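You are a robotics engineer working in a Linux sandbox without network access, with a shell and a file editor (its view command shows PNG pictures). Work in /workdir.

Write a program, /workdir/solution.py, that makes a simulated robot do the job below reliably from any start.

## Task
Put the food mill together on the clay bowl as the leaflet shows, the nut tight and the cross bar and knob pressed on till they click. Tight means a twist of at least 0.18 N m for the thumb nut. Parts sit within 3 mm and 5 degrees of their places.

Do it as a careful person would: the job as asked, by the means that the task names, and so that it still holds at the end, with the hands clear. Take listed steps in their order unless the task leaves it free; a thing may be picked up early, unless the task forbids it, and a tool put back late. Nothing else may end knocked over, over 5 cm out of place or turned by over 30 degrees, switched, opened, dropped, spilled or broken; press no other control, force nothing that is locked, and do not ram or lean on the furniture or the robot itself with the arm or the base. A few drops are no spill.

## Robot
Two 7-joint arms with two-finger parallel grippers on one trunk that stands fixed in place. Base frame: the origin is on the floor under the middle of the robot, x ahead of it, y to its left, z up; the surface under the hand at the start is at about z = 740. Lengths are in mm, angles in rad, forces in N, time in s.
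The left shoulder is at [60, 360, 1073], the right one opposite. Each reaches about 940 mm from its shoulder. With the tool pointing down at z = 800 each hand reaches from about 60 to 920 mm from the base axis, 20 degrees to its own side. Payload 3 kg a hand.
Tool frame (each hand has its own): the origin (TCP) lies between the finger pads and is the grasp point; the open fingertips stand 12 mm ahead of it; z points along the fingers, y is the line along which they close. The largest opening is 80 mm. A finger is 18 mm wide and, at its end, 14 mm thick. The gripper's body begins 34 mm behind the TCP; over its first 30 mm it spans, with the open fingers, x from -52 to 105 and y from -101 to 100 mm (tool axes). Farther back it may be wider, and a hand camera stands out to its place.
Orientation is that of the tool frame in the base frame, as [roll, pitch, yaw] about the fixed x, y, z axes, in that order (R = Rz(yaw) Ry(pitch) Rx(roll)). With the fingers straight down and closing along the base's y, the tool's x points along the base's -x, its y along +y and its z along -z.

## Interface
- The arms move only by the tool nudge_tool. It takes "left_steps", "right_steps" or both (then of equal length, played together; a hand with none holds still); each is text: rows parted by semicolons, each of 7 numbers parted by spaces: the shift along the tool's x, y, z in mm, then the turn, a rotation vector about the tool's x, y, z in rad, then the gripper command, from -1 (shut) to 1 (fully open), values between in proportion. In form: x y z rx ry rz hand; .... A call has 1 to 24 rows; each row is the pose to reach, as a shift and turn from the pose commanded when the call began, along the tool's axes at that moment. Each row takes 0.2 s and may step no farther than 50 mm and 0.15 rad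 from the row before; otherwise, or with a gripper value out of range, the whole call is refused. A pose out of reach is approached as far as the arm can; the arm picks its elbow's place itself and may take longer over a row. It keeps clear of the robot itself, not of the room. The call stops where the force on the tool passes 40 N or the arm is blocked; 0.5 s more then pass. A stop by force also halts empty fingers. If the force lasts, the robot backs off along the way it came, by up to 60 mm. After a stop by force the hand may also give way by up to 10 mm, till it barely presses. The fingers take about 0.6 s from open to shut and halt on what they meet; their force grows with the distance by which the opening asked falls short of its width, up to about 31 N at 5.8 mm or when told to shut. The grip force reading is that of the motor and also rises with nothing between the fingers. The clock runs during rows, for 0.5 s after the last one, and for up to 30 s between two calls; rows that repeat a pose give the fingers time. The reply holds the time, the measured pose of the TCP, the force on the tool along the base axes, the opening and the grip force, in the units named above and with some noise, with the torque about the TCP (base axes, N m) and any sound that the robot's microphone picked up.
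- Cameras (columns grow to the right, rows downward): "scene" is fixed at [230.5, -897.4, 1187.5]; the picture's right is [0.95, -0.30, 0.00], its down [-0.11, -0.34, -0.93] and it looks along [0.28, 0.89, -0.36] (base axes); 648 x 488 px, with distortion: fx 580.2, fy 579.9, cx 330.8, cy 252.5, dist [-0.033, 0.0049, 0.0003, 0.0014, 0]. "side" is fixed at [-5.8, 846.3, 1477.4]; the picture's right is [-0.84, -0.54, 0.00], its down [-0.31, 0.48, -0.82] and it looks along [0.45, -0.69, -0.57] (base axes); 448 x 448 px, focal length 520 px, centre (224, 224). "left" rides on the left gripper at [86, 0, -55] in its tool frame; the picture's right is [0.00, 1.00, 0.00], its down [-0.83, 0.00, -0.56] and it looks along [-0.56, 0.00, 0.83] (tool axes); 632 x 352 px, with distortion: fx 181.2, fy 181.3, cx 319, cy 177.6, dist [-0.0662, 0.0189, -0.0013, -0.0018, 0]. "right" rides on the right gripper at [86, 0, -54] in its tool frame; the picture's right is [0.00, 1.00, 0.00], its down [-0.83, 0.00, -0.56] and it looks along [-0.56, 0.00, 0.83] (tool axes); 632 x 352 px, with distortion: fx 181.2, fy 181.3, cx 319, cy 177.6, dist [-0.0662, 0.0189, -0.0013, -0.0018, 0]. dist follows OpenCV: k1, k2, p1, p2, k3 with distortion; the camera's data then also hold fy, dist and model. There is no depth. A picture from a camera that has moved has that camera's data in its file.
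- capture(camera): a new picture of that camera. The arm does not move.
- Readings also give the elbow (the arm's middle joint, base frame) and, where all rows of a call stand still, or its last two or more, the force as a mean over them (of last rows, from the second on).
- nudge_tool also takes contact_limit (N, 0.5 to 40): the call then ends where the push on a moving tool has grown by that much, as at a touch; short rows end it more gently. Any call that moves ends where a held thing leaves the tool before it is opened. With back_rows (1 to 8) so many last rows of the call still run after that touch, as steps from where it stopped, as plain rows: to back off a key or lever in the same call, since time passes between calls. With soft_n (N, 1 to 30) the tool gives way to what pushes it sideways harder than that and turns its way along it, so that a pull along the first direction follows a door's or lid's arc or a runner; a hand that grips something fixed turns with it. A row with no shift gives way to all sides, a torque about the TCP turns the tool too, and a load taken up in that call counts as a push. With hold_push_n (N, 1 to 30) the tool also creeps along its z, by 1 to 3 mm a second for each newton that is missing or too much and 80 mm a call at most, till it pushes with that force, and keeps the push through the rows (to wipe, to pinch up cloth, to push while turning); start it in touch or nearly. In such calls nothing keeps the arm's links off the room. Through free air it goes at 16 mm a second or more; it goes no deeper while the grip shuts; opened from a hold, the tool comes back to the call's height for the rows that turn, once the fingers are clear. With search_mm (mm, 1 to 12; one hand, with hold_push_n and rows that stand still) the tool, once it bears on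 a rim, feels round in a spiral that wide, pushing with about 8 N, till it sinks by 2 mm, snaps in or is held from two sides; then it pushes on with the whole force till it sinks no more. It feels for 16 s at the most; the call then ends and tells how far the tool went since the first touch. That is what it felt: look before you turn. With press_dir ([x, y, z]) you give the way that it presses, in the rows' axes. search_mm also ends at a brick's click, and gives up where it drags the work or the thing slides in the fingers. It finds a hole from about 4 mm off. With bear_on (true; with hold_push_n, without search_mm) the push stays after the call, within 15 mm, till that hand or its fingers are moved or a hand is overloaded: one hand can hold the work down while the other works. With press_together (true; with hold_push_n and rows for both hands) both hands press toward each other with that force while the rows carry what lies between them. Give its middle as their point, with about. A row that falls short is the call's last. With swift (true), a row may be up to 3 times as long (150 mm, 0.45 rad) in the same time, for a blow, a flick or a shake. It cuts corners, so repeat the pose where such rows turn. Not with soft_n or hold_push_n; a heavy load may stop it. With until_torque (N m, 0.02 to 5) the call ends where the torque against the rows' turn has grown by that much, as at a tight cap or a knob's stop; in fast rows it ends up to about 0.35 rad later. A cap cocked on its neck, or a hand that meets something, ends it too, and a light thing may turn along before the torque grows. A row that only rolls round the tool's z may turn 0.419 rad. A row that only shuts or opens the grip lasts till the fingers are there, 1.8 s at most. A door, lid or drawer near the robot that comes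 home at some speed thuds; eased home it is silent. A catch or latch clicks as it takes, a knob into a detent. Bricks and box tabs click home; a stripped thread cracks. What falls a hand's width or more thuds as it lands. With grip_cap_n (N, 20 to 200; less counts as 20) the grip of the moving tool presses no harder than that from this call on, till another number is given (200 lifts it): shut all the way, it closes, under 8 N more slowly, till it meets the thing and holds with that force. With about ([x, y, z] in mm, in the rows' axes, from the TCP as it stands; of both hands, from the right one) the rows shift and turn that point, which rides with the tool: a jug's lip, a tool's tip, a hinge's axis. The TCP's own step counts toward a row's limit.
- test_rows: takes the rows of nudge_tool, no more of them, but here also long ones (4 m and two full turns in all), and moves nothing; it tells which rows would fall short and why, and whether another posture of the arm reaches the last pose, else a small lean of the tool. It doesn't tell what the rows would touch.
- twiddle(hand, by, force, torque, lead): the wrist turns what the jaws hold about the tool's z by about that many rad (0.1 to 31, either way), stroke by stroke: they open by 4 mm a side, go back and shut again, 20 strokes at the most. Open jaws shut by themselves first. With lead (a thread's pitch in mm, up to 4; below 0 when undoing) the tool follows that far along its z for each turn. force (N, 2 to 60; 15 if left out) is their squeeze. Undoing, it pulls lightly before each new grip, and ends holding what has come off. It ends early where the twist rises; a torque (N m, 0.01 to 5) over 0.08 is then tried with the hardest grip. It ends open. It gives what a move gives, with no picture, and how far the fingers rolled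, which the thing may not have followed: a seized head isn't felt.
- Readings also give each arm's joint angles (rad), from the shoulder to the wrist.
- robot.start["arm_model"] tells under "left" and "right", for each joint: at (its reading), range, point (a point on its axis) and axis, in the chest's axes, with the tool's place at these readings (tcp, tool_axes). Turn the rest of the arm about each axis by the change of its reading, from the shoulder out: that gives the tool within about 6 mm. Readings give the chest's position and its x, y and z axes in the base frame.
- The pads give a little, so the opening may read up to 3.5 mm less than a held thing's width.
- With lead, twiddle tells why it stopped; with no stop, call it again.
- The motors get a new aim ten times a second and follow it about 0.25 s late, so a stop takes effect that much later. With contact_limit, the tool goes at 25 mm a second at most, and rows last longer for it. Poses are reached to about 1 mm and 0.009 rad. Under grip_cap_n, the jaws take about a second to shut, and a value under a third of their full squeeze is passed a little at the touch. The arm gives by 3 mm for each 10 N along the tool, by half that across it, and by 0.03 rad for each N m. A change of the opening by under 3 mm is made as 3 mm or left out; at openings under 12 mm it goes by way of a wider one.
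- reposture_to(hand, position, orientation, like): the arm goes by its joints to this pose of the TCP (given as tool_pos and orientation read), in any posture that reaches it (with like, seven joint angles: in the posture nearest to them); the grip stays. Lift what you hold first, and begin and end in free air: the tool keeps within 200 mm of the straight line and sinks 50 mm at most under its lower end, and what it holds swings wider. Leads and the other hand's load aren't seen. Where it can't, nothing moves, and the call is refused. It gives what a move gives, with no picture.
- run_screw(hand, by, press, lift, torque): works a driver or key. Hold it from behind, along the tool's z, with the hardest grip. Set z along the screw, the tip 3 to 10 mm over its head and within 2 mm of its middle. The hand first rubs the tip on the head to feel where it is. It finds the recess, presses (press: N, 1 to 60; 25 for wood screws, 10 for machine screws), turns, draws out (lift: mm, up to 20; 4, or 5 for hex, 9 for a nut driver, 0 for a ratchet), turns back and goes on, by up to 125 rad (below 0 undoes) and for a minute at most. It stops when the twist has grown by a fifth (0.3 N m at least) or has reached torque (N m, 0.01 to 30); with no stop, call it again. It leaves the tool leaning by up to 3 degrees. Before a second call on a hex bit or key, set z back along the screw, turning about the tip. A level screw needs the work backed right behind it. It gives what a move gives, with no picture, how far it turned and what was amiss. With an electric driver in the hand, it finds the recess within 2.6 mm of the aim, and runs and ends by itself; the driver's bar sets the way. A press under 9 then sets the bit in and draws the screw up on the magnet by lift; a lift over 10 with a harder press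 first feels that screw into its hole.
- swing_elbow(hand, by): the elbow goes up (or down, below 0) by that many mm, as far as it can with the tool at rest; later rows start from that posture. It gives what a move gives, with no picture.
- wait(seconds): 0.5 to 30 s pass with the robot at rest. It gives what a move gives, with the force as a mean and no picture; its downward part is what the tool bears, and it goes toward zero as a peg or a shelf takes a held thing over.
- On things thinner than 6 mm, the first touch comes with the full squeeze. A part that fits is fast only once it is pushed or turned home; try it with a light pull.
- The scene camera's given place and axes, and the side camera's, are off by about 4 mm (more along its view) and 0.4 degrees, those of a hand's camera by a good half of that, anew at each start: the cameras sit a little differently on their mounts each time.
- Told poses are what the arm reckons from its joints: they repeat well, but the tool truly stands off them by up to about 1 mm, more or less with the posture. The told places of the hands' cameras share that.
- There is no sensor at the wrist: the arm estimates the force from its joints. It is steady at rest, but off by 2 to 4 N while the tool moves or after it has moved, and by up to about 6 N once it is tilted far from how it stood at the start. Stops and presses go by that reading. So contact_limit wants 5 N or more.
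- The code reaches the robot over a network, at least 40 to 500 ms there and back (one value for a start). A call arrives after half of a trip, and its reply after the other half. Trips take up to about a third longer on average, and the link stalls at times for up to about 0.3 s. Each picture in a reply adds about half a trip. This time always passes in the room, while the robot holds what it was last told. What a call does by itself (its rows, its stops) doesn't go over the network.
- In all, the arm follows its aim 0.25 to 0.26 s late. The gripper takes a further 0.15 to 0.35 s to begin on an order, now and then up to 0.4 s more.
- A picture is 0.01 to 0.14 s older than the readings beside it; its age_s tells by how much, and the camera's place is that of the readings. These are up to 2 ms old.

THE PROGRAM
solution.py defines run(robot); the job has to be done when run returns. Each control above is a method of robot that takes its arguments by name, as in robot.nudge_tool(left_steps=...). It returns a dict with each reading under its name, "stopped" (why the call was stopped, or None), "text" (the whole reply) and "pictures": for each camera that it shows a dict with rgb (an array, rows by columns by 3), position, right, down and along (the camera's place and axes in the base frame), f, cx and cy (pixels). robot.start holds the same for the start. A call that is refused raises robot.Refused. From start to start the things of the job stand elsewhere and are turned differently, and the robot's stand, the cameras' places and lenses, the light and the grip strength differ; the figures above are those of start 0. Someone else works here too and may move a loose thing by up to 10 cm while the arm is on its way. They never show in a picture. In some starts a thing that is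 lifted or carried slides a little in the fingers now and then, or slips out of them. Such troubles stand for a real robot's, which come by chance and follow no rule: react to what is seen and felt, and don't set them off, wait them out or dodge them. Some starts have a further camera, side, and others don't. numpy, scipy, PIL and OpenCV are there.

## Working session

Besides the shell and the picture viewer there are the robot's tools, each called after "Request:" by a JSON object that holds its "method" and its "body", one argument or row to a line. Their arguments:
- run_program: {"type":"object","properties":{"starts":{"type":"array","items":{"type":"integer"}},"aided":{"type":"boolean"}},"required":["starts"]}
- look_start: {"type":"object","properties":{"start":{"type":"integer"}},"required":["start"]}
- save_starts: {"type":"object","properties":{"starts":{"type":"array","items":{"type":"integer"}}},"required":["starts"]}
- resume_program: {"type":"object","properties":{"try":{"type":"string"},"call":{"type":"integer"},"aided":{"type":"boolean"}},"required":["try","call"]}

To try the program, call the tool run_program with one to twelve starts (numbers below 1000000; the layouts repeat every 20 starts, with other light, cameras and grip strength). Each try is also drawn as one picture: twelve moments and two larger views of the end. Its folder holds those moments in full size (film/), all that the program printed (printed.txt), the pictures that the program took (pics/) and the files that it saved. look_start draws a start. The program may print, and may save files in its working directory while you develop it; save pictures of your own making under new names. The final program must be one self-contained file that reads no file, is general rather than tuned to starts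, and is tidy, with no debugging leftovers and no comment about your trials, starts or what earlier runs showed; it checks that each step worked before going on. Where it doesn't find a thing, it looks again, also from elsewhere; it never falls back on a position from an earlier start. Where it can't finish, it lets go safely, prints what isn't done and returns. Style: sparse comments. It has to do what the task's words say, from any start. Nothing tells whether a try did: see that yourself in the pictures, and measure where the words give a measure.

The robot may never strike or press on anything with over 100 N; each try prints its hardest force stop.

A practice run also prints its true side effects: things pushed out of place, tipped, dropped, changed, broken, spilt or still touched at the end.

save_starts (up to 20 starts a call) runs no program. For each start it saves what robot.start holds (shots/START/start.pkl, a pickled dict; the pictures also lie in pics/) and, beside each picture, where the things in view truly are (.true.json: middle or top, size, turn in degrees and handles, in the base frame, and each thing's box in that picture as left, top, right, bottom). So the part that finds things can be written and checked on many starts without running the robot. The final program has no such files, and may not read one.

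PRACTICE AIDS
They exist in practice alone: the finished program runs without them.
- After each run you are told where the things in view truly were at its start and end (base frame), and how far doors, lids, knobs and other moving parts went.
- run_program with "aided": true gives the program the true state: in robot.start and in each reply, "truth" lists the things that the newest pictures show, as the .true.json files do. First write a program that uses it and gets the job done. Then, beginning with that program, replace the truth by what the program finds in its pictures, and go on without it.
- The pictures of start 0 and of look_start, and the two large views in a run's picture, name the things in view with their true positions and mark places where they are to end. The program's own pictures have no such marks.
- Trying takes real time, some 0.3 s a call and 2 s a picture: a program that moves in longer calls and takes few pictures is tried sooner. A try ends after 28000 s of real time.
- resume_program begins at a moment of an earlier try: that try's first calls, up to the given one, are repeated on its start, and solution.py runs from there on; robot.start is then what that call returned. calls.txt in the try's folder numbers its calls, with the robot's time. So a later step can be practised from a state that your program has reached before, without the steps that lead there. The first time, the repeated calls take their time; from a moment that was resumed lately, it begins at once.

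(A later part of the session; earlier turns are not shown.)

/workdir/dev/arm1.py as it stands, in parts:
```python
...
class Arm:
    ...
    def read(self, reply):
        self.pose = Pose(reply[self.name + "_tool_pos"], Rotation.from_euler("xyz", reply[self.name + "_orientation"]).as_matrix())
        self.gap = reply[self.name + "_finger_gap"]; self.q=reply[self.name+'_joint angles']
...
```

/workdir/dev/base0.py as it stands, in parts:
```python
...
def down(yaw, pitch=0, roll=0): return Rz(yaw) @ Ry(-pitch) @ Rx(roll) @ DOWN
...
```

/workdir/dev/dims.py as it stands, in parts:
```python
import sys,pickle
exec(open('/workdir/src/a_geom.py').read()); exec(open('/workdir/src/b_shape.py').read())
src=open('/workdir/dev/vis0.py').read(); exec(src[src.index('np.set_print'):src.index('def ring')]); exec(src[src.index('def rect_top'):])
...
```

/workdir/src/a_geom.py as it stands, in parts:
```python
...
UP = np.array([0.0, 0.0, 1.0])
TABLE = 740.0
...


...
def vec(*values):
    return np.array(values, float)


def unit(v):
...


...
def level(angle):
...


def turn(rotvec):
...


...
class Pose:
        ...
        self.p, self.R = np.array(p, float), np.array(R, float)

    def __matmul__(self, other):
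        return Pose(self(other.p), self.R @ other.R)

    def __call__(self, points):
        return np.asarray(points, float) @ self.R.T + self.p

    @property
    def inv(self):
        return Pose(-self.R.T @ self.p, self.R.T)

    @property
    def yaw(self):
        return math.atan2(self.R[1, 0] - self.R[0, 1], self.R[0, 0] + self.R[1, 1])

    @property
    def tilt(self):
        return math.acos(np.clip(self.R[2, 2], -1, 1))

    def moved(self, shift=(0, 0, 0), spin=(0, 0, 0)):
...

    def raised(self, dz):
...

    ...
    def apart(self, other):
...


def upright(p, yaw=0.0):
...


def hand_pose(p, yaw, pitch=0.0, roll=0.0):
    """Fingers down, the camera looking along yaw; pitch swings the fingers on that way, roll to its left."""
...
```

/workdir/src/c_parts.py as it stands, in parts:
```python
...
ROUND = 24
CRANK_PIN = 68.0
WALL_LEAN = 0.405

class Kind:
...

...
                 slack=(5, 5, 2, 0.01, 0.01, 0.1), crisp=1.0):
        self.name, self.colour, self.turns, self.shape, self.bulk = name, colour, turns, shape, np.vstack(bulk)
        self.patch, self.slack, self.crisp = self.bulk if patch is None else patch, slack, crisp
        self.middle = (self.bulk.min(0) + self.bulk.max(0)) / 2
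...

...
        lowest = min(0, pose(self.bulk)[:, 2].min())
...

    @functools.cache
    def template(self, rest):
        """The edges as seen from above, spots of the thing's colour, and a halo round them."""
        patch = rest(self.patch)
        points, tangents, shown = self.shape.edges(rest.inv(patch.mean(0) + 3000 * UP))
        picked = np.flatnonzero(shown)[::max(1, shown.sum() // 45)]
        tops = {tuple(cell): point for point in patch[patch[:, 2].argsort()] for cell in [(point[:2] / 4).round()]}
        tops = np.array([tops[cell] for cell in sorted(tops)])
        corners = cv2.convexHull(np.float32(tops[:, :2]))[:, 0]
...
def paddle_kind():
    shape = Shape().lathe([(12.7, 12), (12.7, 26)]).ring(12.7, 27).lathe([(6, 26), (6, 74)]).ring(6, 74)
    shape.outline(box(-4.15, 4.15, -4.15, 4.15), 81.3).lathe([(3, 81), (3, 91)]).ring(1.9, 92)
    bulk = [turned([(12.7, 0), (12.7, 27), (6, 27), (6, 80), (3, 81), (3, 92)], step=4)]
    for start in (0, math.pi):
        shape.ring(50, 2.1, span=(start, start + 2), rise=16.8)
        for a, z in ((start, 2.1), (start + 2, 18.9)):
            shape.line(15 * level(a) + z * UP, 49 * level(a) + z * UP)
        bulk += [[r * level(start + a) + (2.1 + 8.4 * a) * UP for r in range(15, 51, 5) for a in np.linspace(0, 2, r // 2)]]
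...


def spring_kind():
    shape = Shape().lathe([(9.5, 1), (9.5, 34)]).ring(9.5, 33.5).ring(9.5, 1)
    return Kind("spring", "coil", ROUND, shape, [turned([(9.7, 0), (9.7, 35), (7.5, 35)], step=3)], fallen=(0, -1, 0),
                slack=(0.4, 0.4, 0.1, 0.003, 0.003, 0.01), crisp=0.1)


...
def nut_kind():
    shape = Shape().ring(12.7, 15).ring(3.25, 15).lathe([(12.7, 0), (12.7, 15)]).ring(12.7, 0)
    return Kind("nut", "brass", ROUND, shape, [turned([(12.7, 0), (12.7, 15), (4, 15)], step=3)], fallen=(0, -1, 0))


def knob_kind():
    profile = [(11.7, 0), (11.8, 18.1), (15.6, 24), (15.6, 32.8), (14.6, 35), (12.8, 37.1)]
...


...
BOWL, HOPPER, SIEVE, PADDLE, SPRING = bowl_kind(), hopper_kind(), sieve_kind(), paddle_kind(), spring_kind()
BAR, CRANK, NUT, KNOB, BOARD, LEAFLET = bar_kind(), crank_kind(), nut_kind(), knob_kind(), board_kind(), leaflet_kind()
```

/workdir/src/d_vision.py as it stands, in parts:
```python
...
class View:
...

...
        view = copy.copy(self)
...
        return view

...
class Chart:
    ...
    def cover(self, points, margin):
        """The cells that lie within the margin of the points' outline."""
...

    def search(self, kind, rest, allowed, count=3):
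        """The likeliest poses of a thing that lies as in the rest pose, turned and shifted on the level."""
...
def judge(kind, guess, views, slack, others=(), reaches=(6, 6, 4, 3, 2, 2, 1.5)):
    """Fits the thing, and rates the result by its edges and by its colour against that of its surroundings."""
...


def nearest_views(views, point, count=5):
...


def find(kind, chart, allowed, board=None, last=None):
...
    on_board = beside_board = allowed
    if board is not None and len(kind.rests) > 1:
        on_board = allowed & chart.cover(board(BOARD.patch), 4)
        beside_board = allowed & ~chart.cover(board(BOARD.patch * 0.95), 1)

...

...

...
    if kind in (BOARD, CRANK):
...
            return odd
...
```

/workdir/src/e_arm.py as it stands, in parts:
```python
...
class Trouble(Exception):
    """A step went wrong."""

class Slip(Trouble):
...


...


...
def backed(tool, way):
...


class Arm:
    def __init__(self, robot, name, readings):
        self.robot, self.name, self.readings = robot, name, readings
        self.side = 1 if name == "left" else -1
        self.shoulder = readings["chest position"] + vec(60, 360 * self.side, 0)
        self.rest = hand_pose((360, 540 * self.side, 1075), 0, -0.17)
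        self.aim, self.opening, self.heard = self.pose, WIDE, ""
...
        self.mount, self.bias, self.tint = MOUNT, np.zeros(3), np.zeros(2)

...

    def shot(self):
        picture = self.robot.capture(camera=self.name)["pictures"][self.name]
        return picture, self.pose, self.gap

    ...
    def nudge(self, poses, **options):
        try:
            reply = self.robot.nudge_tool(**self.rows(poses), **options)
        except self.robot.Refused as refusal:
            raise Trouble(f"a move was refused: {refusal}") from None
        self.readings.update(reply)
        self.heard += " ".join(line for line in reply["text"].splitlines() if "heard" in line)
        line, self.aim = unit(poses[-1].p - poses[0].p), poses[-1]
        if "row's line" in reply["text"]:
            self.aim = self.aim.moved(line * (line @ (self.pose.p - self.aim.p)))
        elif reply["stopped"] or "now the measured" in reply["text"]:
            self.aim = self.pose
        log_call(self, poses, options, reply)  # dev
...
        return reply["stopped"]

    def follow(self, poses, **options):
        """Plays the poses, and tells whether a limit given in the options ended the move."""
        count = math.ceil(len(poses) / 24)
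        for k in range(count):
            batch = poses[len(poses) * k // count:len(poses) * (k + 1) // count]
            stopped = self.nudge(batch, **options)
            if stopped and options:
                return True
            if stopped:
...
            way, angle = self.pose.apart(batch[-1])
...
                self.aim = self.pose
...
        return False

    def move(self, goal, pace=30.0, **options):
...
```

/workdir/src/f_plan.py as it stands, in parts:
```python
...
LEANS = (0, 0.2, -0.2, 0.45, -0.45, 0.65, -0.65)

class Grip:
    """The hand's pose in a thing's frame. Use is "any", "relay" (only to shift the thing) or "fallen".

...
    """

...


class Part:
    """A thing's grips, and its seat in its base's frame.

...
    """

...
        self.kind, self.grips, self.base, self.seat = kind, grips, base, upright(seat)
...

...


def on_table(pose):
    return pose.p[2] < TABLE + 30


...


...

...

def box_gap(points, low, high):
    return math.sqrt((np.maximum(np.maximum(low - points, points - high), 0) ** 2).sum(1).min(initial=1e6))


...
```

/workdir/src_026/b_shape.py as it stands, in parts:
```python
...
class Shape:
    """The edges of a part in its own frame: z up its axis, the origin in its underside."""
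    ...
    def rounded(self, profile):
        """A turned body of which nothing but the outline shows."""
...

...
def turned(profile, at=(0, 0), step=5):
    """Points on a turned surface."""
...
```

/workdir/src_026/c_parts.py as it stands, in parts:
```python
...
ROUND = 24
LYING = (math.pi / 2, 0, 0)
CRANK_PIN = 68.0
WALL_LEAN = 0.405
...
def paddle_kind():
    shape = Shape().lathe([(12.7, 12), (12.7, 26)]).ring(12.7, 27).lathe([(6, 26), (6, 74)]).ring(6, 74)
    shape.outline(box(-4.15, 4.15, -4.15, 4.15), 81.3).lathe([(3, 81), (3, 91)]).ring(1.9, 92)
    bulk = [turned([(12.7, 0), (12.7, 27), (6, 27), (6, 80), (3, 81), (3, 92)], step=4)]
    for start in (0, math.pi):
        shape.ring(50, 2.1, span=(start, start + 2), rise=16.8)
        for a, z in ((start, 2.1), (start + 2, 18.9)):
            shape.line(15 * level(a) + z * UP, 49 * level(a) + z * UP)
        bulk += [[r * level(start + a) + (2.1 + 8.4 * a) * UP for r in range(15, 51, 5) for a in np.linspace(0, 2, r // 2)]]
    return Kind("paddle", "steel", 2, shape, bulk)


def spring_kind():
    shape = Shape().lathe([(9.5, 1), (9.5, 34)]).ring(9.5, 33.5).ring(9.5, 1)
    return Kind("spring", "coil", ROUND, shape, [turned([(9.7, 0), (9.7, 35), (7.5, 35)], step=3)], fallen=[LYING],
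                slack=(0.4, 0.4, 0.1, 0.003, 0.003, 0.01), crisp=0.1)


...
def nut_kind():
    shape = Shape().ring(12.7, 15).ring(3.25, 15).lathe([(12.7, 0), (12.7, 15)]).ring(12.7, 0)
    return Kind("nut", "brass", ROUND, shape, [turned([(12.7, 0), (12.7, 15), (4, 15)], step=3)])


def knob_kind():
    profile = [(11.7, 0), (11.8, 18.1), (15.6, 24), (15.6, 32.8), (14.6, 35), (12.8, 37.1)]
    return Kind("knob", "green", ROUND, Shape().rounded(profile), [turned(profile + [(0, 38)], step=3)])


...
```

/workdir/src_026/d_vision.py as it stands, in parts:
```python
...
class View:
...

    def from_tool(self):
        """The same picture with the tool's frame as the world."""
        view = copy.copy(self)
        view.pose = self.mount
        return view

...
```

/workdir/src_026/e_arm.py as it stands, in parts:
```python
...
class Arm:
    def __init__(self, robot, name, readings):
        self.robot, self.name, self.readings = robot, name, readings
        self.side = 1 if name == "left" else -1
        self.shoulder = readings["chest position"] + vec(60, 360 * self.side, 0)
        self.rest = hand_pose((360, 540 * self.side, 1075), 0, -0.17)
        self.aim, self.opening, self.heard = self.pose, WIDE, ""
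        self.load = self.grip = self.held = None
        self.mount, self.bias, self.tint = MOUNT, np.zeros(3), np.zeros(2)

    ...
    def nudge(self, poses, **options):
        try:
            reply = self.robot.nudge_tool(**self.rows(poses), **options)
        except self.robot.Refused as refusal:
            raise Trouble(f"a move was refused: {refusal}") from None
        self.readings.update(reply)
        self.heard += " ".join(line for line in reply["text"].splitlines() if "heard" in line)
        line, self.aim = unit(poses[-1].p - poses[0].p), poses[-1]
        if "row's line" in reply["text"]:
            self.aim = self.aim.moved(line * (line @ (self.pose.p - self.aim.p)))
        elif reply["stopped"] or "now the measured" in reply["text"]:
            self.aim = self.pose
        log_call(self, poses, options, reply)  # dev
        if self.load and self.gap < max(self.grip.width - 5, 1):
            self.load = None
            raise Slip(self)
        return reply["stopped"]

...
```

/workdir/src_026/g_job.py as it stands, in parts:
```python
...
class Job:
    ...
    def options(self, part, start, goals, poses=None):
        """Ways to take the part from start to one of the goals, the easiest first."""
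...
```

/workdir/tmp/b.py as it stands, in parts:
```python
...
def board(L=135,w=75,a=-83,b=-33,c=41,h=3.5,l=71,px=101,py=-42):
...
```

```bash
cd /workdir
grep pin runs/028_start12/printed.txt | head -2; cp -r src src_026
python3 - <<'E'
import re
def sub(f,a,b,n=1):
    s=open(f).read(); assert s.count(a)>=1,(f,a); open(f,'w').write(s.replace(a,b) if n==0 else s.replace(a,b,n))
f='src/c_parts.py'
sub(f,'LYING = (math.pi / 2, 0, 0)\n','')
s=open(f).read()
a=s.index('class Kind:'); b=s.index('    @functools.cache')
s=s[:a]+'''class Kind:
    """A thing's looks and bulk. Turns tells in how many yaws it is the same, fallen which way is down when it lies."""

    def __init__(self, name, colour, turns, shape, bulk, patch=None, heights=(0, 7), fallen=None,
                 slack=(5, 5, 2, 0.01, 0.01, 0.1), crisp=1.0):
        self.name, self.colour, self.turns, self.shape, self.bulk = name, colour, turns, shape, np.vstack(bulk)
        self.patch, self.slack, self.crisp = self.bulk if patch is None else patch, slack, crisp
        self.middle = (self.bulk.min(0) + self.bulk.max(0)) / 2
        self.rests = [self.resting(-UP, z) for z in heights]
        self.falls = [self.resting(vec(*fallen), z) for z in heights] if fallen else []

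    def resting(self, down, height):
        pose = Pose(R=turn(unit(np.cross(UP, down)) * math.acos(-down[2])))
        lowest = min(0, pose(self.bulk)[:, 2].min())
        return pose.moved(np.r_[-pose(self.middle)[:2], TABLE + height - lowest])

'''+s[b:]
open(f,'w').write(s)
sub(f,'fallen=[LYING],\n                slack','fallen=(0, -1, 0),\n                slack')
sub(f,'return Kind("paddle", "steel", 2, shape, bulk)','return Kind("paddle", "steel", 2, shape, bulk, fallen=(-0.824, 0.37, 0.429))')
sub(f,'(4, 15)], step=3)])','(4, 15)], step=3)], fallen=(0, -1, 0))')
sub(f,'''    return Kind("knob", "green", ROUND, Shape().rounded(profile), [turned(profile + [(0, 38)], step=3)])''',
'''    return Kind("knob", "green", ROUND, Shape().rounded(profile), [turned(profile + [(0, 38)], step=3)],
                fallen=(0, -0.987, -0.16))''')

f='src/d_vision.py'
sub(f,'''    def from_tool(self):
        """The same picture with the tool's frame as the world."""
        view = copy.copy(self)
        view.pose = self.mount
''','''    def from_tool(self, tool):
        """The same picture in a frame in which the tool has this pose."""
        view = copy.copy(self)
        view.pose = tool @ self.mount
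''')
s=open(f).read()
a=s.index('def find(kind')
s=s[:a]+'''def find(kind, chart, allowed, board=None, last=None):
    """The best rated pose of the thing in the allowed cells. A leaning or fallen pose has to fit clearly better."""
    on_board = beside_board = allowed
    if board is not None and len(kind.rests) > 1:
        on_board = allowed & chart.cover(board(BOARD.patch), 4)
        beside_board = allowed & ~chart.cover(board(BOARD.patch * 0.95), 1)

    def likely(rests):
        found = [guess for rest, cells in zip(rests, (beside_board, on_board, on_board))
                 for guess in chart.search(kind, rest, cells, 2)]
        return [guess for _, guess in sorted(found, key=first, reverse=True)]

    def best(guesses, slack):
        rated = [judge(kind, guess, nearest_views(chart.views, guess(kind.middle)), slack) for guess in guesses]
        return max(rated, key=first, default=(0.0, None))

    usual = likely(kind.rests)
    if kind in (BOARD, CRANK):
        usual += [guess @ upright(2 * kind.middle * (1, 1, 0), math.pi) for guess in usual]
    usual += [last] * (last is not None)
    found = best(usual, kind.slack)
    if found[0] < 0.85 and kind not in (BOWL, BOARD, LEAFLET):
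        guesses = usual + likely(kind.falls)
        odd = best(guesses, kind.slack if kind is SPRING else (5, 5, 5, 0.15, 0.15, 0.1))
        if odd[0] > found[0] + 0.06:
            return odd
    return found
'''
open(f,'w').write(s)
sub('src/a_geom.py','TABLE = 740.0\n','TABLE = 740.0\nfirst = operator.itemgetter(0)\n')

f='src/e_arm.py'
sub(f,'''class Slip(Trouble):
    def __init__(self, arm):
        super().__init__("it slipped out of the fingers")
        self.arm = arm
''','''class Slip(Trouble):
    """The held thing has left the fingers."""


class OutOfReach(Trouble):
    """The arm went as far as it could."""
''')
sub(f,'self.load = self.grip = self.held = None','self.load = self.lost = self.grip = self.held = None')
sub(f,'''    def shot(self):''','''    @property
    def parked(self):
        return self.pose.apart(self.rest)[0] < 20

    def shot(self):''')
sub(f,'''        if self.load and self.gap < max(self.grip.width - 5, 1):
            self.load = None
            raise Slip(self)
''','''        if self.load and ("left the tool" in reply["text"] or self.gap < max(self.grip.width - 5, 1)):
            self.load, self.lost = None, self.load
            raise Slip(f"the {self.lost.kind.name} slipped out of the fingers")
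''')
sub(f,'''            if stopped and options:
                return True
            way, angle = self.pose.apart(batch[-1])
            if stopped or way > 6 + 0.3 * options.get("contact_limit", 0) or angle > 0.035:
                self.aim = self.pose
                raise Trouble(f"the {self.name} arm fell short: {stopped or 'out of reach'}")
        return False
''','''            if stopped and options:
                return True
            if stopped:
                raise Trouble(f"the {self.name} arm was stopped on its way")
            way, angle = self.pose.apart(batch[-1])
            if not options and (way > 6 or angle > 0.035):
                self.aim = self.pose
                raise OutOfReach(f"the {self.name} arm did not reach its aim")
        return False
''')

f='src/f_plan.py'
s=open(f).read()
a=s.index('class Grip:'); b=s.index('def box_gap')
s=s[:a]+'''class Grip:
    """The hand's pose in a thing's frame. Use is "any", "relay" (only to shift the thing) or "fallen".

    Where the hand has no room, it lets go by drop above the seat, or with the thing aslant on the table.
    """

    def __init__(self, pose, width, bother, use="any", drop=0.0, aslant=0.0):
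        self.pose, self.width, self.bother, self.use, self.drop = pose, width, bother, use, drop
        self.opening = max(width + 13, 24)
        self.aslant = Pose(R=turn(-aslant * np.sign(pose.R[2, 0]) * pose.R[:, 1]))


class Part:
    """A thing's grips, and its seat in its base's frame.

    It may first touch at lead above the seat, has gone in at leeway, and is tried at so many taps round its aim.
    """

    def __init__(self, kind, grips, base, seat, lead, leeway, taps=16, clicks=False):
        self.kind, self.grips, self.base, self.seat = kind, grips, base, upright(seat)
        self.lead, self.leeway, self.taps, self.clicks = lead, leeway, taps, clicks

    def release(self, grip, goal):
        """The part's pose at the moment when it is let go."""
        if not on_table(goal):
            return goal.raised(grip.drop)
        pose = goal @ grip.aslant
        return pose.raised(max(0, goal.p[2] - pose(self.kind.bulk)[:, 2].min()))


def on_table(pose):
    return pose.p[2] < TABLE + 30


def round_yaws():
    return np.linspace(0, 2 * math.pi, ROUND, endpoint=False)


def lean_bother(pitch):
    return 8 * pitch ** 2 + 2 * abs(pitch)


def stem_grips(width, z, drop=0.0, drop_per_lean=0.0):
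    grips = []
    for yaw, pitch in itertools.product(round_yaws(), LEANS):
        fall = drop + drop_per_lean * abs(pitch)
        use = "any" if fall < 40 else "relay"
        grips.append(Grip(hand_pose((0, 0, z + 2 * abs(pitch)), yaw, pitch), width, lean_bother(pitch), use, fall))
    return grips


def fallen_grips(width, aslant, places):
    return [Grip(backed(hand_pose((0, 0, z), yaw, pitch), back), width, 0, "fallen", aslant=aslant)
            for yaw in round_yaws() for z, back, pitch in places]


def flat_grips(width, places):
    return [Grip(hand_pose((x, 0, z + 6 * abs(pitch)), yaw, pitch), width, bother + lean_bother(pitch))
            for x, z, bother in places for yaw in (0, math.pi) for pitch in LEANS]


def crank_grips():
    by_pin = [Grip(hand_pose((CRANK_PIN, 0, 22 + 2 * abs(pitch)), side * math.pi / 2 + skew, pitch), 8,
                   2 + 2 * abs(pitch) + abs(skew), "relay")
              for side in (-1, 1) for skew in (0, -0.3, 0.3) for pitch in LEANS]
    return by_pin + flat_grips(18, [(26, 13.5, 0), (36, 13.5, 0.2), (46, 13.5, 0.6), (30, 15.5, 1)])


def wall_grips():
    return [Grip(hand_pose(78.2 * level(a) + 57 * UP, a + side * math.pi / 2, 0, side * WALL_LEAN), 3.8, abs(math.cos(a)))
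            for a in np.radians([*range(30, 151, 15), 210, 225, 240, 300, 315, 330]) for side in (-1, 1)]


PARTS = {part.kind: part for part in (
    Part(HOPPER, wall_grips(), BOWL, (0, 0, 51), 16, 8, taps=1),
    Part(SIEVE, stem_grips(12, 17.5, 18, 120), HOPPER, (0, 0, 3), 24, 22, taps=1),
    Part(PADDLE, stem_grips(12, 64) + fallen_grips(12, 0.45, [(70, 4, -1.45), (70, 4, 1.3)]), SIEVE, (0, 0, 3), 20, 6),
    Part(SPRING, stem_grips(19.4, 22, 20, 30) + fallen_grips(19.4, 0.2, [(20, 6, -1.1), (24, 6, -1.2), (24, 8, 0.8)]),
         PADDLE, (0, 0, 28), 66, 24, taps=7),
    Part(BAR, flat_grips(24, [(0, 8.5, 0), (0, 13, 1), (22, 13, 3), (-22, 13, 3)]), HOPPER, (0, 0, 70), 30, 7.5,
         clicks=True),
    Part(CRANK, crank_grips(), PADDLE, (0, 0, 74), 20, 3.5),
    Part(NUT, stem_grips(25.4, 14) + fallen_grips(25.4, 0.6, [(7.5, 3.5, -1.1), (7.5, 4.5, 0.9)]),
         PADDLE, (0, 0, 88), 6, 2.2),
    Part(KNOB, stem_grips(31, 28) + fallen_grips(31, 0, [(28, 3, -0.95), (28, 3, 0.6)]),
         CRANK, (CRANK_PIN, 0, 8), 20, 9, clicks=True))}
MILL_BY_BAR = Part(BAR, flat_grips(24, [(-55, 13.5, 0), (55, 13.5, 0)]), HOPPER, (0, 0, 70), 0, 0)


'''+s[b:]
open(f,'w').write(s)
E
```

```text
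pin 7.0 yaw -46 z 897.6 tw 0.07 TF [-0.1  1.1 -0.1] HF [-1.   0.8 -1.6] paddle 87 arm -87 nut -41 z 880.0 rel 6.0 at [550.0, 129.0] 0 1
```

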